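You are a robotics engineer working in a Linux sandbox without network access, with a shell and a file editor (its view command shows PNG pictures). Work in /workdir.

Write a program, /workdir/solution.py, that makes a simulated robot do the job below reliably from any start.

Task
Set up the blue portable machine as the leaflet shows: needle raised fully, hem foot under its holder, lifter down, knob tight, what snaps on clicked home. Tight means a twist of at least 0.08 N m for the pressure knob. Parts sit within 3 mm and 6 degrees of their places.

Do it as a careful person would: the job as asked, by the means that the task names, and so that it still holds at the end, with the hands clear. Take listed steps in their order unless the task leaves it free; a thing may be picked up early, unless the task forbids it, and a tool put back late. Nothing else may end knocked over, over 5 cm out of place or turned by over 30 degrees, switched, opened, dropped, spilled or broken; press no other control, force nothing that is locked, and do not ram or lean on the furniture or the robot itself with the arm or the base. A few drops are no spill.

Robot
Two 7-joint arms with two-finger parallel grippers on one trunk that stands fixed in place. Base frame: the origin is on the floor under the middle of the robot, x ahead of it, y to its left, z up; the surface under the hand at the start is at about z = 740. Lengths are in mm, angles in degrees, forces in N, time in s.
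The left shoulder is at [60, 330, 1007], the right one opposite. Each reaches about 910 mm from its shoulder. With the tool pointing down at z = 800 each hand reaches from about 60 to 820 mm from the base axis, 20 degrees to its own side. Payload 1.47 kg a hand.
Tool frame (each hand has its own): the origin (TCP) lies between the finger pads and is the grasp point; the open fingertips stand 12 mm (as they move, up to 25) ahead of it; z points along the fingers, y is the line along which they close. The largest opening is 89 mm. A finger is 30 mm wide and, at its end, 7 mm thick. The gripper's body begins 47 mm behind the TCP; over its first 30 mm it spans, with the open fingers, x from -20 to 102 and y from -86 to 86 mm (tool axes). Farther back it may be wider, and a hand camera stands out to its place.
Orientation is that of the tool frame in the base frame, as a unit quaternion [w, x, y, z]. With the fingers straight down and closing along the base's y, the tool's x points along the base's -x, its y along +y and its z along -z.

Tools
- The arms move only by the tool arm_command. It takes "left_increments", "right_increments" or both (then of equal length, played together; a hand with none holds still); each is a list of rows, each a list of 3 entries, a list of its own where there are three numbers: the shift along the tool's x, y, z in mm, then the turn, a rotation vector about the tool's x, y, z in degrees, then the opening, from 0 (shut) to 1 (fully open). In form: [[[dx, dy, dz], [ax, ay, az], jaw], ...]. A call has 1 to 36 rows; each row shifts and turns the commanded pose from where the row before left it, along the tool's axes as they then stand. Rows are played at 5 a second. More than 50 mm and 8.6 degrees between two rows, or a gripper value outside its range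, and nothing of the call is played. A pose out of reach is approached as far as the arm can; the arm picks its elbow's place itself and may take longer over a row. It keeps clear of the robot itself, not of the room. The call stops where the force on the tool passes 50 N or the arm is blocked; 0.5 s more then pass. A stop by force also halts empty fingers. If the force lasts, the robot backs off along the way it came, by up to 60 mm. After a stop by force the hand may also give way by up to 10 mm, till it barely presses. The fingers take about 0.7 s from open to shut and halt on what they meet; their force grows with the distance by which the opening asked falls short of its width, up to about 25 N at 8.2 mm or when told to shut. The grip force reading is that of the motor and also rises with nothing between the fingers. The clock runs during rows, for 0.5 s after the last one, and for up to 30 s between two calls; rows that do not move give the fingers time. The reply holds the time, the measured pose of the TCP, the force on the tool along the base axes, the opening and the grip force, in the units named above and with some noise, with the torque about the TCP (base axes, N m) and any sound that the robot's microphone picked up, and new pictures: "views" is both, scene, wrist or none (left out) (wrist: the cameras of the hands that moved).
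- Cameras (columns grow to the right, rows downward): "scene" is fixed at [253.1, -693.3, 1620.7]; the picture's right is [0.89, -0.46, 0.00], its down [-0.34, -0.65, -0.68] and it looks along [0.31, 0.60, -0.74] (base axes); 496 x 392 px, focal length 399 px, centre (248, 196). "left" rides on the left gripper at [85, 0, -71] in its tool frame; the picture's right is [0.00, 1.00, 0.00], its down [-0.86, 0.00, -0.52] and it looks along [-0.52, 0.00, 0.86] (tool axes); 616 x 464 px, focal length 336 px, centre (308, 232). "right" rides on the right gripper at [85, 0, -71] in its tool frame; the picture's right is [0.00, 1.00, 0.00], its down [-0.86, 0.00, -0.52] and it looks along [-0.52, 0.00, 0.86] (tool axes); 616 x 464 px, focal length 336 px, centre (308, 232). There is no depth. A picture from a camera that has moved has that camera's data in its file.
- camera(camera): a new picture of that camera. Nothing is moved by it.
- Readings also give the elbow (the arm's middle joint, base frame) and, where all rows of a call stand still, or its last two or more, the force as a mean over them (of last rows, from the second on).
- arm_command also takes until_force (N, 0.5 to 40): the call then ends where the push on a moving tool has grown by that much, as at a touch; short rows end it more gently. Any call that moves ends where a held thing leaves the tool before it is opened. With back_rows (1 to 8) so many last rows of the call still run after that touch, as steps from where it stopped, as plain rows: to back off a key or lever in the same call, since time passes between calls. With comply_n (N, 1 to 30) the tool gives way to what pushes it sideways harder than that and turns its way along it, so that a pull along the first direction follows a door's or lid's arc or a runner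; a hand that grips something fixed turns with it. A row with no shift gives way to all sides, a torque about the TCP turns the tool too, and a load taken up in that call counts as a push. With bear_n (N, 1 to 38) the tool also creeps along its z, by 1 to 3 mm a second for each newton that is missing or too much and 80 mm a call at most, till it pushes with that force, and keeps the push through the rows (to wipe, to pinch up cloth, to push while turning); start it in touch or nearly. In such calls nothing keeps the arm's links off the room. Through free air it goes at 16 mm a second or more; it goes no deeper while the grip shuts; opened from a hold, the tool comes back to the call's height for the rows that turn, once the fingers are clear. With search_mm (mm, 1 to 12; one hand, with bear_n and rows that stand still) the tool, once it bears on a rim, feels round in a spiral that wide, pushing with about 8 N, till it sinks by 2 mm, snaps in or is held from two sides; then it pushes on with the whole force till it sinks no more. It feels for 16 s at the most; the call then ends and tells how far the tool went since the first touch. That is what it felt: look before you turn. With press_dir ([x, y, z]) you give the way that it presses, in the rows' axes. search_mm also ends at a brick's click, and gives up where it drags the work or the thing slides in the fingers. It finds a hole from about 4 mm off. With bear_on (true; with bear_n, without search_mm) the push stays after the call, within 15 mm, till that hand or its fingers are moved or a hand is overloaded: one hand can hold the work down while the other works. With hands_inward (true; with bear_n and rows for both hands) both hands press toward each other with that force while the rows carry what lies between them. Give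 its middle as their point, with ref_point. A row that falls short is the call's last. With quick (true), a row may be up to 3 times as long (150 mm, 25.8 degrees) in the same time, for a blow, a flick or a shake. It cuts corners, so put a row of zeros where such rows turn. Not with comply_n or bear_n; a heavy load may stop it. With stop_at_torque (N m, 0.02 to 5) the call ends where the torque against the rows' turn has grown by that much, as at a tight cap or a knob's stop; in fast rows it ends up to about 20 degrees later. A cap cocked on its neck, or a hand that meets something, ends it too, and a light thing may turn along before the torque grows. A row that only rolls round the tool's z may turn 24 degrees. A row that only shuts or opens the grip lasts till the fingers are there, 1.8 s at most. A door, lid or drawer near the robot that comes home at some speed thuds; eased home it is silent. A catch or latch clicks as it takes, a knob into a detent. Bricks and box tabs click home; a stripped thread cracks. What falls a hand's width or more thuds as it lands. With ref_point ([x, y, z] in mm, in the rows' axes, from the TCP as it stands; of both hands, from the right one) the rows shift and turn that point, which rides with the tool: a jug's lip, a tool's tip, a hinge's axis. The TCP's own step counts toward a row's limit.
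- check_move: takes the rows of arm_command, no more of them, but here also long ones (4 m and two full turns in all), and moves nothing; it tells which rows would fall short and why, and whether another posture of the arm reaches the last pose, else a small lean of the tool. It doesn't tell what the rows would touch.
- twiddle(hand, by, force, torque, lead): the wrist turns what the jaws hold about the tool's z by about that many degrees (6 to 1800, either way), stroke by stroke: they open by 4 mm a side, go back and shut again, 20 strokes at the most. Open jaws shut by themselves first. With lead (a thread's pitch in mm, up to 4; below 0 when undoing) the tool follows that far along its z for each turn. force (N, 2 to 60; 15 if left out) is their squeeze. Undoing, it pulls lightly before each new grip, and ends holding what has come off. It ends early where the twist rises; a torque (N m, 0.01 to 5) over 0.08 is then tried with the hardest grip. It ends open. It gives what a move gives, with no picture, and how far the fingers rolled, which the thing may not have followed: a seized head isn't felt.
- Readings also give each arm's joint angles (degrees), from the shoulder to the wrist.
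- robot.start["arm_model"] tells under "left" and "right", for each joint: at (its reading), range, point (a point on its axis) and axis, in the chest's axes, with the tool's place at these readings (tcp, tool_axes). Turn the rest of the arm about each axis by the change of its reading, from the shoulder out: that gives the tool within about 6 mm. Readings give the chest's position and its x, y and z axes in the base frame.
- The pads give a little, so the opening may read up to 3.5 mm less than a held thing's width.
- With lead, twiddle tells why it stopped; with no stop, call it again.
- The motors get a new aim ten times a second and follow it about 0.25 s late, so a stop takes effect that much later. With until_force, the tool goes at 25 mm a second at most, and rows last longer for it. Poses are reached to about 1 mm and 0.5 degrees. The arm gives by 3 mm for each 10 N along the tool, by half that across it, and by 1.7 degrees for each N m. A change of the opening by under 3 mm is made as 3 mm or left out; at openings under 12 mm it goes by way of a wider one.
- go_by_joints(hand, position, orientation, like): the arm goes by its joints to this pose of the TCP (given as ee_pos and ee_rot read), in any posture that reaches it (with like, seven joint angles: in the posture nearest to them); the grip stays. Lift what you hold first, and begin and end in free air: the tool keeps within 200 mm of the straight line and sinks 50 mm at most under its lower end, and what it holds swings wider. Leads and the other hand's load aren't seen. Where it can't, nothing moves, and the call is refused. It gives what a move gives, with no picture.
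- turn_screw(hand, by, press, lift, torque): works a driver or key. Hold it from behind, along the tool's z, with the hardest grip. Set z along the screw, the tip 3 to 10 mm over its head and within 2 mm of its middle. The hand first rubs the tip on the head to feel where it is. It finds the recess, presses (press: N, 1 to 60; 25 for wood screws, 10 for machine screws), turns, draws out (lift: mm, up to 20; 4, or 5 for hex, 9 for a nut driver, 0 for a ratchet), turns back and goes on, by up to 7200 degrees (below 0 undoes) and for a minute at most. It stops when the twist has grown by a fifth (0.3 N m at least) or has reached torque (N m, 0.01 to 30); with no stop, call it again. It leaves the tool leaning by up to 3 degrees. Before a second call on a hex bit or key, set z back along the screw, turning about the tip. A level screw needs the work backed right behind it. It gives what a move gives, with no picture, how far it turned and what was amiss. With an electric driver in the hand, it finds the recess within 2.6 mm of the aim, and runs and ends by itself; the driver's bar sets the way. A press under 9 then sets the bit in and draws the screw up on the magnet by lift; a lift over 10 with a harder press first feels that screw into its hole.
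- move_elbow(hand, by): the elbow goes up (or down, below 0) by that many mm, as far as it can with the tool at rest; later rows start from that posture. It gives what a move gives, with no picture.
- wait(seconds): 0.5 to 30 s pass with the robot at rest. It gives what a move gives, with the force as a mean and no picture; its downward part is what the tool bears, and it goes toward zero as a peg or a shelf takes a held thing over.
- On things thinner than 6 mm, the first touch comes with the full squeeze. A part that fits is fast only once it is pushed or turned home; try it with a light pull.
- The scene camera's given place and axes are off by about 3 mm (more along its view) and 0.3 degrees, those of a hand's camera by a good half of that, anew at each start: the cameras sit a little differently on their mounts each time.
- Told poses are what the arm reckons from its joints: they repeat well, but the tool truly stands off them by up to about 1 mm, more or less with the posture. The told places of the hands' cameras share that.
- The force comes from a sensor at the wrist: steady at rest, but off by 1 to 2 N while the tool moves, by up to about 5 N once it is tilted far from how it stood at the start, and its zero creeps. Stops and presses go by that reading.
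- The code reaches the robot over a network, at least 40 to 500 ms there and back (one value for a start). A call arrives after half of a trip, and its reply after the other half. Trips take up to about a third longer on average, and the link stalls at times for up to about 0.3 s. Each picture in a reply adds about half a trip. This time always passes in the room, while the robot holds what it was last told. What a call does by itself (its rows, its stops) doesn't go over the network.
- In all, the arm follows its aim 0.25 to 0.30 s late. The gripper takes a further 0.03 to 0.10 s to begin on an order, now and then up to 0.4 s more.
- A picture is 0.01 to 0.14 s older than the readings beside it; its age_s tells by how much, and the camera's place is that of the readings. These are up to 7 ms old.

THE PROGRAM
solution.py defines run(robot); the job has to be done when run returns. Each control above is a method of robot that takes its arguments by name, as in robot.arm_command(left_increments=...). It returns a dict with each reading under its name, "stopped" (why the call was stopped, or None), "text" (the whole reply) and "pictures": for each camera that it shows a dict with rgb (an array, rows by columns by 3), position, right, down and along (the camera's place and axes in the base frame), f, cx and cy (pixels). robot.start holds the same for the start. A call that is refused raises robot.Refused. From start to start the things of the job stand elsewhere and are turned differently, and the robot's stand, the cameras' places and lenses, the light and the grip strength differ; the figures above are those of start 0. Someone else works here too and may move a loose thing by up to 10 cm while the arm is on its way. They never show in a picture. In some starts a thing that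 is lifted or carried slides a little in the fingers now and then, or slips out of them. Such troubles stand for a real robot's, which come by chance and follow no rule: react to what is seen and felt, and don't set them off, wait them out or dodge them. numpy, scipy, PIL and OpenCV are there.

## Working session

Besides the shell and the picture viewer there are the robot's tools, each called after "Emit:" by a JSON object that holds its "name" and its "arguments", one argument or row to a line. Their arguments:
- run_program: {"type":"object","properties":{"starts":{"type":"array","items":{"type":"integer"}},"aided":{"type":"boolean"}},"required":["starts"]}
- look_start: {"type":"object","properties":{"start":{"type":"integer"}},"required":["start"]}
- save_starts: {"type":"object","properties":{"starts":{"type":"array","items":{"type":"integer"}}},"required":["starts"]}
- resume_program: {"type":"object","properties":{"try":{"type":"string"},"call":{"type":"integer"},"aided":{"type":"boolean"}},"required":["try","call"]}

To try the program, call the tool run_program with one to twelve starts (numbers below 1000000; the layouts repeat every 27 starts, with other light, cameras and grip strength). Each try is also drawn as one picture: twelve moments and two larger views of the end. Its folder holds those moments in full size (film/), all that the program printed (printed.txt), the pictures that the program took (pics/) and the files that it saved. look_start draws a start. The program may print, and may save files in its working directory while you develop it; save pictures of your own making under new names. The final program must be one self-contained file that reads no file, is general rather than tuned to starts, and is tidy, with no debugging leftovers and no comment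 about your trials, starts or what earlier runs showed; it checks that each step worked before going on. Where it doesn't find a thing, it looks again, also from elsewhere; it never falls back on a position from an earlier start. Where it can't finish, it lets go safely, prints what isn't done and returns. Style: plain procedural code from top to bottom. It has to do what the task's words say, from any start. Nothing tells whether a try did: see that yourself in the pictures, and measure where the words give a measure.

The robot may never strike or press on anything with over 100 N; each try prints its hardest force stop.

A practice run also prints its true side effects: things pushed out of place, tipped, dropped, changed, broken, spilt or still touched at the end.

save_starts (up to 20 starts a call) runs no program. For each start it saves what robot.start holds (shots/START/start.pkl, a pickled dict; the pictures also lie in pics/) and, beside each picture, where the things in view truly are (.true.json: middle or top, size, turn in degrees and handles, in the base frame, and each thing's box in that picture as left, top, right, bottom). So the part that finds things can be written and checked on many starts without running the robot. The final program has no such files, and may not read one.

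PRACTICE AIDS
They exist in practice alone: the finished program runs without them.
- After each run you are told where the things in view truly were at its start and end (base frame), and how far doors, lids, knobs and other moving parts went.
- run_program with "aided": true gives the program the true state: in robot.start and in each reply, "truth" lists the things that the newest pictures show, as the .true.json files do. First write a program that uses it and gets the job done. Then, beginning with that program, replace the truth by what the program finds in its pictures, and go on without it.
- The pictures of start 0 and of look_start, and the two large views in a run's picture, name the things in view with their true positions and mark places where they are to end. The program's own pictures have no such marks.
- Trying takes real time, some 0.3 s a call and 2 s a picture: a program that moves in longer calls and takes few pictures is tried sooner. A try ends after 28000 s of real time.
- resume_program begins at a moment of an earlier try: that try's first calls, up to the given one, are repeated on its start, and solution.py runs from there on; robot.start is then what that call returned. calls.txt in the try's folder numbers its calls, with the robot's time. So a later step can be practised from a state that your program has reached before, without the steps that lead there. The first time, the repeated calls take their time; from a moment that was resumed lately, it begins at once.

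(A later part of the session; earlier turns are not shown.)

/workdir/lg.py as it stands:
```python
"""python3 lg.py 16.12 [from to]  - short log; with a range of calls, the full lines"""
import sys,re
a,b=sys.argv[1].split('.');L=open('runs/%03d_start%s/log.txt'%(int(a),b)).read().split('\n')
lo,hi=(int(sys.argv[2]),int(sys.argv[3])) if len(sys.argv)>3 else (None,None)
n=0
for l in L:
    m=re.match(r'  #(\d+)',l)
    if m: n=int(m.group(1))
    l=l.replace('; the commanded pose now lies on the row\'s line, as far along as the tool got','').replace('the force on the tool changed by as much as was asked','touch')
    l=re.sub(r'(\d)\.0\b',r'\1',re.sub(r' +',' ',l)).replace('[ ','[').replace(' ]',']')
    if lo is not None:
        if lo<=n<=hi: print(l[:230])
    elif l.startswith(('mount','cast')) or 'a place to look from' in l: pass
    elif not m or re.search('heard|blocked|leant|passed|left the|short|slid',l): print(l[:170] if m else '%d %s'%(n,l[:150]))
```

```bash
cd /workdir && for s in 73 19 46 1 8; do echo "-- $s"; python3 lg.py 50.$s | sed -n '/wave/,$p' | grep -E "foot\(|begin_at the hem|Trying|WAVE|left the tool$|held moved|locate" | sed -E 's/notice [0-9.]+s//; s/(bobbin|knob|post|extension|cover|case|felt|reel|cap)\([^)]*\)//g' | cut -c1-130 | head -60; done
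```

```text
-- 73
19 begin_at the hem foot 0.5s ('left', 'cost 446', 'head 162 lean 10', [56, 6, -62, 133, 2, 53, 155])
21     foot(426,388,755|-15 0.86)
21 locate foot [426.2 388.6 756. -0. 0. -15.6] 0.76 
24 locate foot [426.1 388.7 756. -0. 0. -17.] 0.70 
43 held moved [0.4 -0. -0.6 0. 0.2 0.] 0.66
50 begin_at the hem foot 0.4s ('left', 'cost 110', 'head 59 lean 67', [78, 43, -5, 102, -40, 91, 154])
52  foot(368,82,748|59 0.86)
52 locate foot [371.5 88.2 740. -0. 0. 59.8] 0.75 
55 locate foot [371.7 88.3 740. -0. 0. 60.4] 0.76 
66 WAVE grip width 10.8 z 810
 #89 t152 l [450.4 82.1 851.6] F [0.2 0.1 -0.6] tz 0.02 w 0 travel heard: thud | stopped (left hand): the held thing left the tool
89 WAVE end after 34 s w 0
89 !! Trying again: stopped (left hand): the held thing left the tool; the commanded pose is now the measured one
97 begin_at the hem foot 0.4s ('right', 'cost 286', 'head -28 lean 66', [67, 54, 2, 76, -69, 81, 130])
99  foot(496,157,749|-28 0.56)
99 locate foot [499.4 156.7 740. 0. -0. -29.4] 0.53 
102 locate foot [499.3 156.7 740. 0. -0. -29.3] 0.46 
112 WAVE grip width 14.5 z 809.2
135 held moved [1.2 -0. 0.4 0. -0.1 0.] 0.52
135 WAVE end after 39 s w 14.5
168 WAVE grip width 14.5 z 1076.1
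 #180 t298 r [449.8 -19.4 899.9] F [-0.5 -0.7 -0.1] tz -0.00 w 0 travel heard: thud | stopped (right hand): the held thing left th
180 WAVE end after 23 s w 0
180 !! Trying again: stopped (right hand): the held thing left the tool; the commanded pose is now the measured one
184   foot(458,25,752|-66 0.76)
187 begin_at the hem foot 0.1s ('left', 'cost 185', 'head -66 lean 67', [50, 16, -40, 155, 119, 68, -162])
189  foot(456,33,752|-64 0.76)
189 locate foot [459.5 25.7 740. 0. 0. -64.9] 0.73 
192 locate foot [459.2 26.5 740. 0. 0. -65.7] 0.72 
203 WAVE grip width 10.8 z 809.7
249 held moved [-0.3 0. -0.5 -0. 0.1 -0.] 0.64
249 WAVE end after 64 s w 10.8
286 held moved [-0.4 0. -0.4 0. 0.1 -0.] 0.64
306 held moved [0.2 0. -0.9 -0. 0.2 -0.] 0.58
315 begin_at the hem foot 0.3s ('right', 'cost 147', 'head 0 lean 67', [37, 31, 32, 133, -109, 74, 154])
317  foot(485,45,750|0 0.76)
317 locate foot [492.9 45.9 740. -0. 0. 0.6] 0.78 
320 locate foot [493. 45.9 740. -0. 0. 0.6] 0.83 
331 WAVE grip width 10.8 z 809
376 held moved [0.2 0. -0.6 -0. 0.1 -0.] 0.67
376 WAVE end after 65 s w 10.8
385 held moved [0.7 0. -1.1 -0. 0.3 -0.] 0.58
394 begin_at the hem foot 0.3s ('left', 'cost 165', 'head 20 lean 67', [105, 29, -30, 134, -67, 59, 154])
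396  foot(423,43,750|21 0.76)
396 locate foot [432. 46.6 740. -0. -0. 20.9] 0.68 
399 locate foot [430.7 46.1 740. -0. 0. 20.6] 0.75 
407 WAVE grip width 10.5 z 808.6
 #446 t723 l [449.8 81.1 852.] F [0.2 0.3 -1.6] tz 0.02 w 0 travel stopped (left hand): the held thing left the tool
446 WAVE end after 55 s w 0
446 !! Trying again: stopped (left hand): the held thing left the tool; the commanded pose is now the measured one
560 !! Trying again: the hem foot is not to be seen
571  foot(598,98,801|92 0.53)
577  foot(578,98,801|88 0.55) foot(605,71,801|-92 0.48)
581 begin_at the hem foot 1.2s ('left', 'cost 640', 'head -81 lean 60', [-11, 51, 0, 91, -112, -68, 41])
583  foot(588,115,802|-171 0.45) foot(586,55,801|168 0.44)
583 !! Trying again: the hem foot is not where it was seen
589  foot(605,72,801|-91 0.53) foot(604,100,801|89 0.45)
617  foot(586,119,801|-170 0.50) foot(560,148,801|-18 0.50) foot(588,56,801|179 0.46)
622  foot(607,71,802|-103 0.46) foot(573,65,801|-89 0.46)
716 !! Trying again: the hem foot is not to be seen
-- 19
19 begin_at the hem foot 0.5s ('left', 'cost 445', 'head 162 lean 10', [57, 7, -63, 133, 2, 53, 155])
21     foot(427,388,756|-16 0.89)
21 locate foot [427.6 388.4 756. 0. 0. -16.5] 0.78 
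24 locate foot [427. 388.6 756. 0. 0. -16.8] 0.69 
43 held moved [-0.6 -0. -0.4 0. 0.1 0.] 0.76
50 begin_at the hem foot 0.3s ('left', 'cost 110', 'head 59 lean 67', [77, 43, -3, 101, -40, 92, 154])
52  foot(372,81,746|60 0.89)
52 locate foot [374.2 85.2 740. -0. 0. 60.8] 0.67 
55 locate foot [374.3 85.5 740. -0. 0. 60.8] 0.70 
66 WAVE grip width 10.9 z 809.5
114 held moved [-0.5 0. -0.5 -0. 0.1 -0.] 0.69
114 WAVE end after 61 s w 10.9
126 held moved [0.1 -0. -1. 0. 0.2 0.] 0.58
135 begin_at the hem foot 0.5s ('right', 'cost 110', 'head -59 lean 67', [67, 64, 4, 63, -50, 105, 142])
137  foot(461,10,750|-59 0.89)
137 locate foot [466.4 3.4 740. -0. -0. -58.6] 0.60 
140 locate foot [465.2 5.1 740. 0. 0. -58.2] 0.68 
148 WAVE grip width 10.9 z 810
173 held moved [0.5 -0. -0.3 0. 0.1 0.] 0.75
173 WAVE end after 38 s w 10.9
178 held moved [0.8 0. -0.5 -0. 0.1 -0.] 0.65
187 begin_at the hem foot 0.3s ('left', 'cost 162', 'head 20 lean 67', [-58, -37, 133, 135, -58, 49, 149])
189  foot(428,41,749|21 0.89)
189 locate foot [435.8 44.6 740. 0. -0. 20.4] 0.70 
192 locate foot [434.7 44. 740. -0. 0. 20.2] 0.71 
201 WAVE grip width 10.9 z 809.2
251 held moved [0.1 0. -0.7 0. 0.1 0.] 0.58
251 WAVE end after 66 s w 10.9
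263 held moved [0.4 0. -0.8 -0. 0.2 -0.] 0.75
-- 46
20 begin_at the hem foot 0.6s ('left', 'cost 447', 'head 164 lean 10', [60, 8, -66, 133, 4, 53, 154])
22     foot(427,388,756|-16 0.85)
22 locate foot [427.3 388.9 756. 0. 0. -16.7] 0.78 
25 locate foot [427.3 388.8 756. 0. 0. -16.7] 0.62 
41 held moved [-0. 0. 0. 0. 0. 0.] 0.33
49 begin_at the hem foot 0.4s ('left', 'cost 110', 'head 59 lean 67', [78, 43, -5, 102, -40, 92, 153])
51  foot(369,79,749|58 0.85)
51 locate foot [373. 85.5 740. -0. 0. 59.6] 0.67 
54 locate foot [373.3 86.1 740. -0. 0. 59.6] 0.71 
62 WAVE grip width 10.9 z 808.9
 #70 t118 l [429.8 200.6 850.8] F [0.5 0.2 -0.9] tz -0.00 w 0 stopped (left hand): the held thing left the tool
70 WAVE end after 13 s w 0
70 !! Trying again: stopped (left hand): the held thing left the tool; the commanded pose is now the measured one
78 begin_at the hem foot 0.2s ('left', 'cost 338', 'head 174 lean 67', [-10, 72, 44, 52, -19, 132, -154])
80   foot(464,233,742|174 0.79)
80 locate foot [467.2 233.7 756. -0. -0. 174.2] 0.46 
83 locate foot [464.1 233.6 740. -0. 0. 175.] 0.81 
88 !! Trying again: the fingers met something on their way to the hem foot
89 begin_at the hem foot 0.1s ('left', 'cost 341', 'head 174 lean 66', [-10, 71, 43, 52, -19, 132, -154])
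91   foot(466,233,746|174 0.79)
91 locate foot [467.5 233.7 756. -0. -0. 174.1] 0.60 
94 locate foot [464.2 233.8 740. -0. 0. 175.] 0.81 
99 !! Trying again: the fingers met something on their way to the hem foot
100 begin_at the hem foot 0.1s ('left', 'cost 420', 'head 174 lean 66', [-8, 72, 42, 50, -19, 133, -155])
102   foot(465,233,744|174 0.79)
102 locate foot [467.2 233.4 756. -0. 0. 174.3] 0.59 
105 locate foot [464.1 233.7 740. -0. 0. 175.] 0.82 
110 !! Trying again: the fingers met something on their way to the hem foot
111 begin_at the hem foot 0.1s ('left', 'cost 331', 'head 174 lean 66', [-8, 72, 42, 49, -18, 134, -156])
113   foot(465,233,749|174 0.79)
113 locate foot [467.4 233.7 756. -0. -0. 174.2] 0.51 
116 locate foot [464. 233.7 740. -0. 0. 174.9] 0.82 
121 !! Trying again: the fingers met something on their way to the hem foot
122 begin_at the hem foot 0.1s ('left', 'cost 419', 'head 174 lean 66', [-8, 71, 42, 51, -18, 133, -156])
124   foot(465,233,744|174 0.79)
124 locate foot [467.1 233.9 756. -0. -0. 175.] 0.60 
127 locate foot [463.9 233.8 740. -0. 0. 175.1] 0.81 
132 !! Trying again: the fingers met something on their way to the hem foot
133 begin_at the hem foot 0.1s ('left', 'cost 404', 'head 175 lean 66', [-8, 71, 41, 50, -18, 134, -156])
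135   foot(465,233,749|174 0.79)
135 locate foot [467.2 233.8 756. -0. -0. 174.8] 0.58 
138 locate foot [464. 233.8 740. -0. 0. 175.2] 0.83 
143 !! Trying again: the fingers met something on their way to the hem foot
144 begin_at the hem foot 0.1s ('left', 'cost 382', 'head 174 lean 66', [-9, 70, 41, 51, -17, 132, -155])
146   foot(466,233,748|174 0.79)
146 locate foot [467.6 234.1 756. -0. -0. 173.8] 0.52 
149 locate foot [464.1 233.7 740. -0. 0. 175.2] 0.79 
154 !! Trying again: the fingers met something on their way to the hem foot
155 begin_at the hem foot 0.1s ('left', 'cost 324', 'head 173 lean 66', [-8, 71, 40, 50, -17, 133, -156])
157   foot(464,233,741|174 0.79)
157 locate foot [464. 234. 740. -0. 0. 174.8] 0.85 
160 locate foot [463.9 233.7 740. -0. 0. 174.9] 0.75 
-- 1
21 begin_at the hem foot 0.4s ('left', 'cost 339', 'head -19 lean 66', [4, 10, -49, 163, 112, 70, -166])
23     foot(499,407,756|-20 0.79)  kn
23 locate foot [499.2 407.9 756. 0. 0. -20.7] 0.70 
26 locate foot [499.6 407.8 756. 0. 0. -20.7] 0.84 
36 WAVE grip width 14.5 z 823.3
81 held moved [-0.8 -0. -0.5 0. 0.1 0.] 0.59
81 WAVE end after 57 s w 14.5
90 held moved [-0.1 -0. -1.4 0. 0.3 0.] 0.74
96 begin_at the hem foot 0.2s ('left', 'cost 169', 'head -40 lean 67', [28, 24, 45, 151, -142, 66, 158])
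98  foot(338,-151,748|-39 0.79)
98 locate foot [342.6 -154.7 740. 0. 0. -38.2] 0.60 
101 locate foot [342.5 -154.4 740. 0. 0. -38.5] 0.68 
111 WAVE grip width 10.8 z 809
159 held moved [-0.7 0. -0.5 -0. 0.1 -0.] 0.64
159 WAVE end after 60 s w 10.8
168 held moved [-0.3 -0. -0.1 0. 0. 0.] 0.76
174 begin_at the hem foot 0.2s ('left', 'cost 168', 'head -39 lean 67', [29, 24, 45, 151, -142, 66, 158])
176  foot(338,-151,749|-41 0.79)
176 locate foot [343.9 -155.5 740. 0. 0. -39.5] 0.71 
179 locate foot [343.8 -155.2 740. 0. 0. -39.1] 0.74 
186 WAVE grip width 10.8 z 809.1
234 held moved [-0.3 0. -0.7 -0. 0.1 -0.] 0.58
234 WAVE end after 60 s w 10.8
243 held moved [-0.3 0. -0.5 -0. 0.1 -0.] 0.64
-- 8
21 begin_at the hem foot 0.2s ('right', 'cost 101', 'head 17 lean 67', [77, 54, -14, 83, -95, 38, 134])
23     foot(542,329,755|17 0.79)
23 locate foot [541.7 329.3 756. -0. 0. 17.7] 0.76 
26 locate foot [542. 329.3 756. -0. 0. 17.8] 0.70 
31 WAVE grip width 14.5 z 822.4
 #40 t80 r [455.7 70.4 890.4] F [-0.3 -2.3 -3.4] tz -0.01 w 0 travel heard: thud | stopped (right hand): the held thing left the t
40 WAVE end after 16 s w 0
40 !! Trying again: stopped (right hand): the held thing left the tool; the commanded pose is now the measured one
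45    foot(546,53,753|-44 0.71)
48 begin_at the hem foot 0.1s ('right', 'cost 477', 'head -44 lean 24', [53, 38, -3, 88, -27, 60, 109])
50  foot(549,52,752|-44 0.71)
50 locate foot [550. 52. 740. -0. -0. -44.4] 0.50 
53 locate foot [550.2 51.8 740. 0. 0. -44.8] 0.64 
68 held moved [-1.1 0. -0.1 0. -0.1 0.] 0.71
73 held moved [-1.2 0. -0. -0. -0.1 -0.] 0.75
81 begin_at the hem foot 0.2s ('right', 'cost 159', 'head -20 lean 67', [80, 58, -14, 77, -62, 69, 130])
83    foot(533,169,752|-17 0.71) 
83 locate foot [544.1 165.3 740. -0. -0. -19.1] 0.68 
86 locate foot [542.5 166.1 740. 0. 0. -19.4] 0.73 
96 WAVE grip width 10.8 z 809.3
 #129 t216 r [458.8 62.8 881.] F [0.3 -0.5 -3.7] tz -0.01 w 0 travel heard: thud | stopped (right hand): the held thing left the t
129 WAVE end after 50 s w 0
129 !! Trying again: stopped (right hand): the held thing left the tool; the commanded pose is now the measured one
134     foot(507,74,748|16 0.77)
137 begin_at the hem foot 0.1s ('right', 'cost 429', 'head 16 lean 9', [42, 24, 2, 110, -9, 37, 35])
139  foot(508,74,741|16 0.77)
139 locate foot [508. 74.6 740. -0. -0. 16.5] 0.83 
142 locate foot [507.8 74.7 740. 0. -0. 16.7] 0.78 
157 held moved [0.6 -0. 0.1 0. 0.1 0.] 0.62
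161 held moved [-0.3 0. 0.1 -0. -0. -0.] 0.65
169 begin_at the hem foot 0.4s ('right', 'cost 176', 'head -19 lean 67', [65, 51, 7, 89, -79, 76, 138])
171   foot(535,129,751|-19 0.77)
171 locate foot [544.6 126. 740. -0. -0. -18.9] 0.68 
174 locate foot [543.5 126.4 740. 0. 0. -19.8] 0.69 
185 WAVE grip width 10.8 z 809.2
208 held moved [-0.5 0. -0.4 -0. 0.1 -0.] 0.56
208 WAVE end after 38 s w 10.8
212 held moved [-1. -0. -0.8 0. 0.2 0.] 0.78
218 held moved [-0.2 -0. -0.8 0. 0.2 0.] 0.60
226 begin_at the hem foot 0.2s ('left', 'cost 156', 'head 0 lean 67', [43, 44, 28, 108, -108, 74, 142])
228    foot(536,-152,750|0 0.77)
228 locate foot [545.7 -152.2 740. -0. -0. -0.5] 0.70 
231 locate foot [545.5 -152.3 740. -0. -0. 0.1] 0.63 
239 WAVE grip width 10.8 z 809
288 held moved [-0.1 0. -0.2 0. 0. 0.] 0.53
288 WAVE end after 68 s w 10.8
296 held moved [-0.1 -0. -0.3 0. 0.1 0.] 0.47
307 begin_at the hem foot 1.0s ('left', 'cost 206', 'head -39 lean 67', [-67, 37, 64, 152, 144, 38, 157])
309   foot(533,132,751|-40 0.77)
309 locate foot [541.8 127. 740. -0. -0. -38.5] 0.68 
312 locate foot [540.4 128. 740. 0. 0. -39.4] 0.73 
323 WAVE grip width 10.8 z 809.2
371 held moved [0.1 0. -0.4 -0. 0.1 0.] 0.67
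371 WAVE end after 70 s w 10.8
379 held moved [0.5 0. -0.8 0. 0.2 0.] 0.67
```

```bash
cd /workdir && cat tmp/t22.py; cat tmp/m.py; grep -E "picture" runs/050_start73/log.txt | awk '{printf "%s%s ", $1,$2}' | cut -c1-600; ls runs/050_start73/dbg* | head -30 | tr '\n' ' '; python3 lg.py 50.73 440 470 | cut -c1-150
```

```text
exec(open('tmp/footpics.py').read())
import sys
ims=[]
for a in sys.argv[2:]:
    r,k=a.split(':'); p=pic(r,int(k)); ims.append(show(p,[],r=None,s=float(sys.argv[1]),text=a))
sheet(ims,3)
import sys,cv2,numpy as np,glob
sys.path.insert(0,'/workdir')
from geo import tile
fs=[]
for a in sys.argv[2:]:
    r,pat=a.split(':'); x,y=r.split('.')
    for p in pat.split(','):
        fs+=sorted(glob.glob('/workdir/runs/%03d_start%s/dbg_%s*.jpg'%(int(x),y,p)))
ims=[cv2.imread(f) for f in fs]
n=int(sys.argv[1]); 
while len(ims)%n: ims.append(np.zeros_like(ims[0]))
cv2.imwrite('/workdir/tmp/o.png',np.vstack([np.hstack(ims[i:i+n]) for i in range(0,len(ims),n)]))
print(len(fs))
#4P0 #8P1 #11P2 #15P3 #18P4 #21P5 #24P6 #43P7 #52P8 #55P9 #94P10 #99P11 #102P12 #135P13 #184P14 #189P15 #192P16 #249P17 #286P18 #306P19 #317P20 #320P21 #376P22 #385P23 #396P24 #399P25 #452P26 #457P27 #461P28 #466P29 #471P30 #475P31 #479P32 #484P33 #488P34 #493P35 #498P36 #502P37 #505P38 #509P39 #513P40 #517P41 #522P42 #526P43 #530P44 #535P45 #539P46 #544P47 #549P48 #553P49 #557P50 #560P51 #564P52 #567P53 #571P54 #577P55 #583P56 #589P57 #593P58 #596P59 #600P60 #603P61 #608P62 #612P63 #617P64 #622P65 #626P66 #630P67 #635P68 #639P69 #644P70 #649P71 #653P72 #656P73 #660P74 #664P75 #668P76 #673P77 
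runs/050_start73/dbg_005_loc.jpg runs/050_start73/dbg_006_loc.jpg runs/050_start73/dbg_007_held.jpg runs/050_start73/dbg_008_loc.jpg runs/050_start73/dbg_009_loc.jpg runs/050_start73/dbg_011_loc.jpg runs/050_start73/dbg_012_loc.jpg runs/050_start73/dbg_013_held.jpg runs/050_start73/dbg_015_loc.jpg runs/050_start73/dbg_016_loc.jpg runs/050_start73/dbg_017_held.jpg runs/050_start73/dbg_018_held.jpg runs/050_start73/dbg_019_held.jpg runs/050_start73/dbg_020_loc.jpg runs/050_start73/dbg_021_loc.jpg runs/050_start73/dbg_022_held.jpg runs/050_start73/dbg_023_held.jpg runs/050_start73/dbg_024_loc.jpg runs/050_start73/dbg_025_loc.jpg  #440 t715 l [447.8 96.6 847.1] F [-0.1 0.1 -1.3] tz 0.02 w 10.5 travel 
 #441 t716 l [450.3 -19.9 900.5] F [0.2 -0.1 -1.2] tz 0.03 w 10.5 
 #442 t717 l [448.4 96.7 848.2] F [0. -0.1 -0.8] tz 0.01 w 10.5 travel 
 #443 t719 l [430. 200.1 849.8] F [0. -0.6 -0.9] tz 0.01 w 10.5 
 #444 t720 l [447.6 96.6 847.4] F [0.1 -0.1 -1.2] tz 0.03 w 10.5 travel 
 #445 t721 l [450.3 -20.6 899.9] F [0.3 0.3 -1.2] tz 0.02 w 10.5 
 #446 t723 l [449.8 81.1 852.] F [0.2 0.3 -1.6] tz 0.02 w 0 travel stopped (left hand): the held thing left the tool
WAVE end after 55 s w 0
!! Trying again: stopped (left hand): the held thing left the tool; the commanded pose is now the measured one
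 #447 t724 l [450.3 81.6 892.5] F [0.2 -0.1 -1.] tz 0.02 w 0 travel 
 #448 t726 l [402.5 -94.8 893.9] F [0.1 -0.4 -0.7] tz 0.06 w 0 
 #449 t729 l [415. 72.2 935.2] F [0. -0.2 -0.8] tz 0.02 w 0 
 #450 t730 l [414.9 71.8 935.2] F [0.1 -0.1 -0.8] tz 0.02 w 88.8 
begin_at a place to look from 0.2s ('left', 'cost 86', 'head 15 lean 31', [44, -12, 2, 142, -41, 42, 90])
 #451 t731 l [414.9 71.8 935.2] F [0. -0.2 -0.8] tz 0.02 w 88.8 
 #452 P26 picture left w 88.8
notice 5.2s bobbin(468,300,745|0 1.00 red) bobbin(411,319,744|0 1.00 ) extension(456,-61,741|10 0.96) knob(512,269,743|0 0.66)
 #453 t739 l [440. 313.3 1130.1] F [0.2 -0.1 -1.] tz 0.04 w 88.8 travel 
 #454 t742 r [368.4 56.6 975.6] F [0. -0.8 0.4] tz 0.00 w 19.5 travel 
 #455 t745 r [367.9 58.3 975.6] F [0. -0.9 0.3] tz 0.01 w 88.8 
begin_at a place to look from 0.1s ('right', 'cost 87', 'head 15 lean 31', [45, -9, 12, 134, -33, 36, 66])
 #456 t746 r [367.9 58.3 975.5] F [0.2 -0.8 0.4] tz -0.00 w 88.8 
 #457 P27 picture right w 88.8
notice 4.7s bobbin(468,300,744|0 1.00 red) extension(457,-62,740|10 0.96) knob(512,269,743|0 0.66)
 #458 t753 r [440. -313.5 1130.3] F [0.2 -1.1 0.1] tz -0.00 w 88.8 travel 
 #459 t756 l [534.1 114.4 887.8] F [-0.1 0. -0.7] tz 0.04 w 88.8 travel 
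begin_at a place to look from 0.1s ('left', 'cost 90', 'head -14 lean 51', [35, 12, -0, 150, 28, -35, -10])
 #460 t756 l [534.1 114.3 887.9] F [0. 0. -0.7] tz 0.04 w 88.8 
 #461 P28 picture left w 88.8
notice 2.7s 
 #462 t761 l [451.4 151.8 928.] F [0.2 -0.1 -0.8] tz 0.04 w 88.8 travel 
 #463 t763 l [605.2 192.1 917.3] F [0.1 0. -0.6] tz 0.06 w 88.8 
 #464 t764 l [605.1 191.8 877.] F [-0.4 0. -1.] tz 0.05 w 88.8 
begin_at a place to look from 0.2s ('left', 'cost 117', 'head -59 lean 31', [15, 15, -6, 121, 49, 34, -90])
 #465 t765 l [605. 191.4 877.4] F [-0.1 0. -0.7] tz 0.05 w 88.8 
 #466 P29 picture left w 88.8
notice 2.5s 
 #467 t770 l [517.8 213.8 917.9] F [-0.1 -0.5 -0.3] tz 0.05 w 88.8 travel 
 OTHER POSTURE [14, -5, -7, 138, 44, 35, -86] [27, -3, 11, 101, -26, 65, 60] [20, -4, 17, 101, -26, 65, 60]
 #468 t774 l [533.7 70. 1142.5] F [-0.3 -0.1 -0.8] tz 0.03 w 88.8 
 #469 t775 l [612.9 26. 1102.5] F [0.4 0. -0.6] tz 0.02 w 88.8 
begin_at a place to look from 0.3s ('left', 'cost 89', 'head 15 lean 31', [28, 15, 10, 85, -30, 64, 62])
 #470 t776 l [612.8 26.3 1102.5] F [-0.1 0. -0.6] tz 0.02 w 88.8 
```

```bash
cd /workdir; ls; wc -l src/*.py; cat build.py; cat src/j_grip.py
```

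```text
aik.py
aik_body.py
build.py
calib.py
chk.py
dev.py
dv.py
e1.py
e2.py
e3.py
fing.py
fitl.py
g4.py
geo.py
kin.py
lay.py
lg.py
lib0.py
mm.py
mont.py
mont2.py
mt.py
pics
pl.py
rs.py
runs
shots
sm.py
solution.py
src
start0
t1.py
tmp
x1.py
x10.py
x11.py
x12.py
x13.py
x14.py
x2.py
x3.py
x4.py
x5.py
x6.py
x7.py
x8.py
x9.py
xlib.py
   84 src/a_base.py
  146 src/b_arm.py
  104 src/c_edges.py
  331 src/d_move.py
   42 src/e_world.py
   71 src/f_camera.py
   65 src/g_parts.py
  225 src/h_find.py
  135 src/i_look.py
  269 src/j_grip.py
  323 src/k_place.py
   86 src/l_controls.py
  104 src/m_job.py
 1985 total
import glob,sys
src=''.join(open(f).read() for f in sorted(glob.glob('/workdir/src/[a-y]_*.py')))
for f in sys.argv[1:]: src+=open(f).read()
open('/workdir/solution.py','w').write(src)
compile(src,'s','exec')


# ---------------------------------------------------------------- taking things up

def corner_at(point, R, width):
    """The tool's pose, with these axes, that has the lower corners of the fingers on both sides of a point."""
    return pose(point - R @ vec(-15, 0, tip_depth(width)), R)


def hold(width, height, lean, x=0.0, y=0.0, yaw=0, skews=(0,), cost=0):
    """A grip in a part's frame, with the fingers' lower corner at this height on both sides of (x, y).

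    The jaws may come askew by the given angles, and turn the part as they shut."""
    corner = vec(-0.5 - 15 * max(0, 1 - lean / 25), 0, height)
    G = flat(x, y, 0, yaw) @ corner_at(corner, aim(0, lean), width)
    return dict(G=G, width=width, height=height, centre=vec(x, y, 0), skews=skews, cost=cost)


def too_low(P, grip, deck):
    """By how much a grip on a part at P has to be raised to keep the fingertips a millimetre over the deck or the tray."""
    return TABLE + (deck or 4 * (P[2, 3] > TABLE + 2)) + 1 - P[2, 3] - grip['height']


def grip_way(kind, P, grip, deck):
    """The poses from which a part at P is looked at, looked at again and gripped."""
    T, height = shifted(P @ grip['G'], max(0, too_low(P, grip, deck)) * Z), PARTS[kind]['size'][2]
    above = shifted(T, (height - grip['height'] + 12) * Z)
    first = view_pose(P[:3, 3] + height * Z - 20 * ahead(T), 160 + radius(kind), T[:3, :3])
    return [shifted(first, max(0, above[2, 3] + 10 - first[2, 3]) * Z), above, T]


def grip_options(thing, hand, grip, cost):
    kind, P, options = thing['kind'], thing['T'], []
    straight = bearing(hand, P[:3, 3]) - yaw_of(P)
    for skew in straight + np.arange(-105, 106, 15) if kind in ROUND else grip['skews']:
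        first, above, T = grip_way(kind, swung(P, at(P, grip['centre']), Z, skew), grip, thing['deck'])
        awkward = 0.4 * abs(skew - straight) if kind in ROUND else 3 * abs(skew)
        width = min(WIDEST, grip['width'] + 12 + (kind not in ROUND) * min(0.5 * abs(skew), 18))
        for start, gape, more in ((first, WIDEST, 0), (shifted(above, 45 * Z), WIDEST, 120), (first, max(width, 46), 140)):
            options.append(dict(hand=hand, way=[start, above, T], width=width, cost=cost + grip['cost'] + awkward + more,
                                thing=thing, grip=grip, skew=skew, gape=gape))
    return options


def holding(hand):
    held = S[hand]['held']
    if held and not held['width'] - 4.5 < S[hand]['width'] < held['width'] + 4:
        S[hand]['held'] = None
        S['lost'] = at(inv(S['machine']), here(hand)[:3, 3])
    return bool(S[hand]['held'])


def over_ground(hand, T):
    """T, where the fingertips are meant to be a millimetre over the ground, with its height put right by touching that."""
    if feel(hand, shifted(here(hand), (T[2, 3] - 3.5 - here(hand)[2, 3]) * Z), 3, step=1.5):
        return shifted(T, (here(hand)[2, 3] + 1 - T[2, 3]) * Z)
    return T


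def take(step, plan):
    """From the plan's first pose, look at the thing, grip it and lift it."""
    hand, thing, grip, kind = plan['hand'], plan['thing'], plan['grip'], step['kind']
    first, deck = look(hand), thing['deck']
    seen = [t for t in notice(first, [kind], thing['T'][:3, 3], 130, deck) if t['kind'] == kind and apart(t['T'], thing['T']) < 12]
    if not seen:
        S['things'] = [t for t in S['things'] if t is not thing]
        raise Trouble('the %s is not where it was seen' % step['name'])
    if thread_of(seen[0]) != step.get('thread', thread_of(seen[0])):
        raise Trouble('this %s has other thread' % kind)
    P = seen[0]['T'] = locate([first], kind, seen[0]['T'], deck)[0]
    if kind in ROUND:
        P = flat(*P[:3, 3], yaw_of(thing['T']))
    elif abs(wrap(yaw_of(P) - yaw_of(thing['T']))) > 12 or P[:3, 2] @ thing['T'][:3, 2] < 0.99:
        raise Trouble('the %s lies otherwise than it seemed' % step['name'])
    skew = plan['skew'] and plan['skew'] + wrap(yaw_of(thing['T']) - yaw_of(P))
    S[hand]['jaw'] = plan['width']
    go(hand, grip_way(kind, swung(P, at(P, grip['centre']), Z, skew), grip, deck)[1], rest=2)
    second = look(hand)
    Q = locate([first, second], kind, P, deck)[0]
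    if fit_part([in_the_open(second, deck)], PARTS[kind], Q, [0.1] * 6, (1.5,))[1] < 0.3:
        raise Trouble('the %s does not stay where it was seen' % step['name'])
    Q = swung(Q, at(Q, grip['centre']), Z, skew)
    T = grip_way(kind, Q, grip, deck)[2]
    G, above = inv(Q) @ T, shifted(T, (here(hand)[2, 3] - T[2, 3]) * Z)
    go(hand, above)
    if feel(hand, T, 6, step=5) and here(hand)[2, 3] > T[2, 3] + 2:
        go(hand, above)
        raise Trouble('the fingers met something on their way to the %s' % step['name'])
    settle(hand, over_ground(hand, T) if kind == 'foot' and too_low(Q, grip, deck) > -1 else T)
    if jaws(hand, 0) > 11 and kind == 'foot':
        G = shifted(G, 0.22 * (S[hand]['width'] - 11) * Y)
    S[hand]['held'] = dict(kind=kind, G=G, first=G, width=grip['width'], grip=grip, thing=seen[0], tried=False)
    if not holding(hand):
        jaws(hand, plan['width'])
        go(hand, above)
        raise Trouble('the jaws did not shut on the %s' % step['name'])
    S['things'] = [t for t in S['things'] if t is not seen[0]]
    go(hand, above, step=5)
    go(hand, plan['way'][0] if deck else shifted(T, max(45, above[2, 3] - T[2, 3]) * Z), step=12)


def slip_of(P, Q):
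    """How far a part that was gripped at P has gone ahead or aside, has sunk and has tipped when it is at Q."""
    D = inv(P) @ Q
    return vec(np.linalg.norm(D[:2, 3]), abs(D[2, 3]), np.degrees(np.arccos(min(D[2, 2], 1))))


def slid_fits(pic, shape, P, pinch, spread):
    """Fits of a held part that may have slid far from P, or tipped about the pinch; sinking straight is likeliest."""
    grid = np.array([(a, z, tilt) for tilt in range(-24, 25, 2) for a in np.arange(-6, 6.1, 0.5) for z in range(-20, 4, 2)])
    tipped = {tilt: swung(P, at(P, pinch), pic['tool'][:3, 1], tilt) for tilt in set(grid[:, 2])}
    guesses = [shifted(tipped[tilt], a * ahead(pic['tool']) + z * Z) for a, z, tilt in grid]
    edges = edges_seen(shape, P, pic)
    support = edge_support(pic, np.array([placed(G, edges) for G in guesses]), 1.2)
    tops = [np.argsort(np.abs(grid) @ doubt - support)[:n] for doubt, n in (((1, 0, 1), 3), ((0.005, 0, 1), 3), ((0.005, 0, 0.002), 8))]
    return [fit_part([pic], shape, guesses[k], spread, (3, 2, 1.5)) for k in np.unique(np.concatenate(tops))]


def measure_held(hand, pic):
    """Find how the part truly sits in the fingers, where it may have slid or tipped; gives the picture with the part masked."""
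    if not holding(hand):
        raise Trouble('the part has left the fingers')
    held = S[hand]['held']
    kind, bare = held['kind'], dict(pic, hidden=0 * pic['hidden'])
    first, last = (pic['tool'] @ inv(held[G]) for G in ('first', 'G'))
    shape = {**PARTS[kind], **PARTS[kind].get('held', {})}
    points = at(first, shape['edges'][:, :3])
    x, y, _ = at(inv(pic['tool']), points).T
    beside = np.abs(y) - S[hand]['width'] / 2
    shape['edges'] = shape['edges'][shows(pic, points) | (x > 17) | (beside < -0.7) | (beside > 36)]
    aside, roll, twist = dict(foot=(0.01, 0.4, 0.01), cover=(0.8, 1.5, 1.5), extension=(0.8, 0.4, 1.5)).get(kind, (0.8, 0.4, 0.01))
    fits = [fit_part([bare], shape, P, (1.5, aside, 0.8, roll, 0.4, twist), (5, 3, 2, 1.5)) for P in (first, last)]
    if fits[0][1] < 0.7 and kind != 'foot':
        pinch = held['grip']['centre'] + (held['grip']['height'] + 8) * Z
        fits += slid_fits(bare, shape, first, pinch, (0.4, aside, 2, roll, 0.3, twist))
    Q, share = max(fits, key=lambda fit: fit[1] - min(np.minimum(slip_of(first, fit[0]) * 0.03, 0.12).sum(), 0.27))
    if share > 0.4:
        held['G'] = inv(Q) @ pic['tool']
    return masked(pic, pic['tool'] @ inv(held['G']), shape['boxes'])


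def sunk(held):
    """How far the held part seems to have slid down since it was gripped."""
    return max(0, held['G'][2, 3] - held['first'][2, 3])


def let_go(hand, rise):
    jaws(hand, S[hand]['held']['width'] + 7)
    S[hand]['held'] = None
    lift(hand, rise, step=8)


def bare_spots(pics, reach):
    """Places in front of the machine where one of the pictures shows nothing but table within reach."""
    pics = [in_the_open(pic) for pic in pics if pic]
    disc = np.vstack([ring(r, 0)[:, :3] for r in np.arange(5, reach + 1, 8)])

    def bare(pic, points):
        seen, wood = shows(pic, points), likeness(sample(pic['tone'], project(pic, points)), 'wood')
        return seen.mean() > 0.9 and coloured(pic, points, 'wood') > 0.8 and np.mean(wood[seen] < 0.2) < 0.01

    spots = [vec(*at(S['machine'], (x, y, 0))[:2], TABLE) for x in range(-100, -260, -30) for y in range(-240, 280, 40)]
    return [p for p in spots if any(bare(pic, p + disc) for pic in pics)]


def set_down(hand, regrips=()):
    """Put the held part on the bare table, so that it can be taken with one of the regrips (hand and grip) if any are given."""
    held = S[hand]['held']
    kind, options = held['kind'], []
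    lean = np.degrees(np.arccos(-held['G'][2, 2]))

    def askew(arm, T):
        return abs(wrap(np.degrees(np.arctan2(*ahead(T)[1::-1])) - bearing(arm, T[:3, 3])))

    def test(option):
        thing = dict(kind=kind, T=option['P'], deck=0)
        plan = choose([o for arm, grip in regrips for o in grip_options(thing, arm, grip, 0)])
        return not regrips or (plan is not None and plan['cost'] < 250)

    def views():
        if not S['setbacks']:
            yield S['views']
        for y in (30, -150, 200):
            yield [measure_held(hand, look_at(at(S['machine'], (-170 - 3 * (lean - 31), y, 0)), 380, (lean,), (hand,)))]

    for pics in views():
        for spot in bare_spots(pics, radius(kind) + 22):
            for P in [flat(*spot, yaw) for yaw in range(0, 360, 20)]:
                T = P @ held['G']
                costs = [askew(arm, P @ grip['G']) * (kind not in ROUND) + 0.3 * abs(np.linalg.norm((spot - SHOULDER[arm])[:2]) - 520)
                         for arm, grip in regrips]
                if askew(hand, T) < 110 or lean < 20:
                    options.append(dict(hand=hand, way=[shifted(T, 40 * Z), T], width=held['width'] + 7, cost=1.5 * min(costs, default=0), P=P, test=test))
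        if choose(options):
            break
    plan = begin_at(options, 'a bare place on the table')
    measure_held(hand, look(hand))
    T = plan['P'] @ held['G']
    go(hand, shifted(T, 22 * Z))
    feel(hand, shifted(T, -(sunk(held) + 3) * Z), 4)
    P = here(hand) @ inv(held['G'])
    let_go(hand, PARTS[kind]['size'][2] + 15)
    S['things'].append({**held['thing'], 'deck': 0, 'T': flat(*P[:2, 3], TABLE, yaw_of(P))})


def drag_options(thing):
    """Ways to bear on a cover that lies behind the machine with the shut fingertips, and to draw it out beside the machine.

    The fingertips slide on it as they draw, so the farther in they begin, the better."""
    P, M, options = thing['T'], S['machine'], []
    x, y, _ = at(inv(M), P[:3, 3])
    if thing['kind'] == 'cover' and x > 120 and -310 < y < 50:
        for hand, end in zip(HANDS, ((152, 75), (152, -335))):
            shift = (at(M, (*end, 0)) - P[:3, 3]) * (1, 1, 0)
            for point in at(P, [(a, b, 3) for a in (-17, 0, 17) for b in (-29, -10, 10, 29)]):
                cost = 630 + 3 * (point - P[:3, 3]) @ unit(shift)
                for T in [corner_at(point, aim(heading, lean), 0) for heading in range(-90, 91, 10) for lean in (50, 58, 66)]:
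                    way = [shifted(T, 25 * Z + shift), shifted(T, 25 * Z), T, shifted(T, shift / 3), shifted(T, shift)]
                    options.append(dict(hand=hand, way=way, width=0, gape=0, margin=4, cost=cost, thing=thing, shift=shift, end=end))
    return options


def draw_out(plan):
    hand, way = plan['hand'], plan['way']
    go(hand, way[1], step=10)
    feel(hand, shifted(way[2], -4 * Z), 3, step=2)
    T = here(hand)
    glide(hand, T, T, shifted(T, plan['shift']), step=9, rest=1, bear_n=4, press_dir=(-Z @ T[:3, :3]).tolist())
    lift(hand, 25, step=8)
    S[hand]['way'] = None
    S['things'] = [t for t in S['things'] if t is not plan['thing']]
    survey(*plan['end'], 300)


def fetch(step):
    """Take the step's part in a grip with which it can be put in place, and give the hand that has it.

    It goes by way of the table if it cannot be gripped so where it lies, or if it did not go in as it is held."""
    onward = {}
    for hand in HANDS:
        for k, grip in enumerate(step['holds']):
            plan = choose(seat_options(step, hand, grip), False)
            onward[hand, k] = 0.5 * plan['cost'] if plan else None
    final = [(hand, step['holds'][k]) for (hand, k), cost in onward.items() if cost is not None]
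    if not final:
        survey(-120, 0, 250)
        raise Trouble('the way to the place of the %s is not clear' % step['name'])
    for _ in range(5):
        for hand in filter(holding, HANDS):
            held = S[hand]['held']
            if step['topples'] or (not held['tried'] and any(hand == arm and held['grip'] is grip for arm, grip in final)):
                held['tried'] = True
                return hand
            set_down(hand, final)
        options = []
        for thing in seek(step):
            doubt = 150 * max(0, 0.8 - thing['score'])
            for (hand, k), cost in onward.items():
                options += grip_options(thing, hand, step['holds'][k], doubt + ((NEVER if step['topples'] else 400) if cost is None else cost))
            for hand in HANDS:
                for grip in step['other_holds']:
                    options += grip_options(thing, hand, grip, doubt + 400)
            options += drag_options(thing)
        plan = begin_at(options, 'the ' + step['name'])
        if 'grip' in plan:
            take(step, plan)
        else:
            draw_out(plan)
    raise Trouble('the %s cannot be gripped as it has to be' % step['name'])
```

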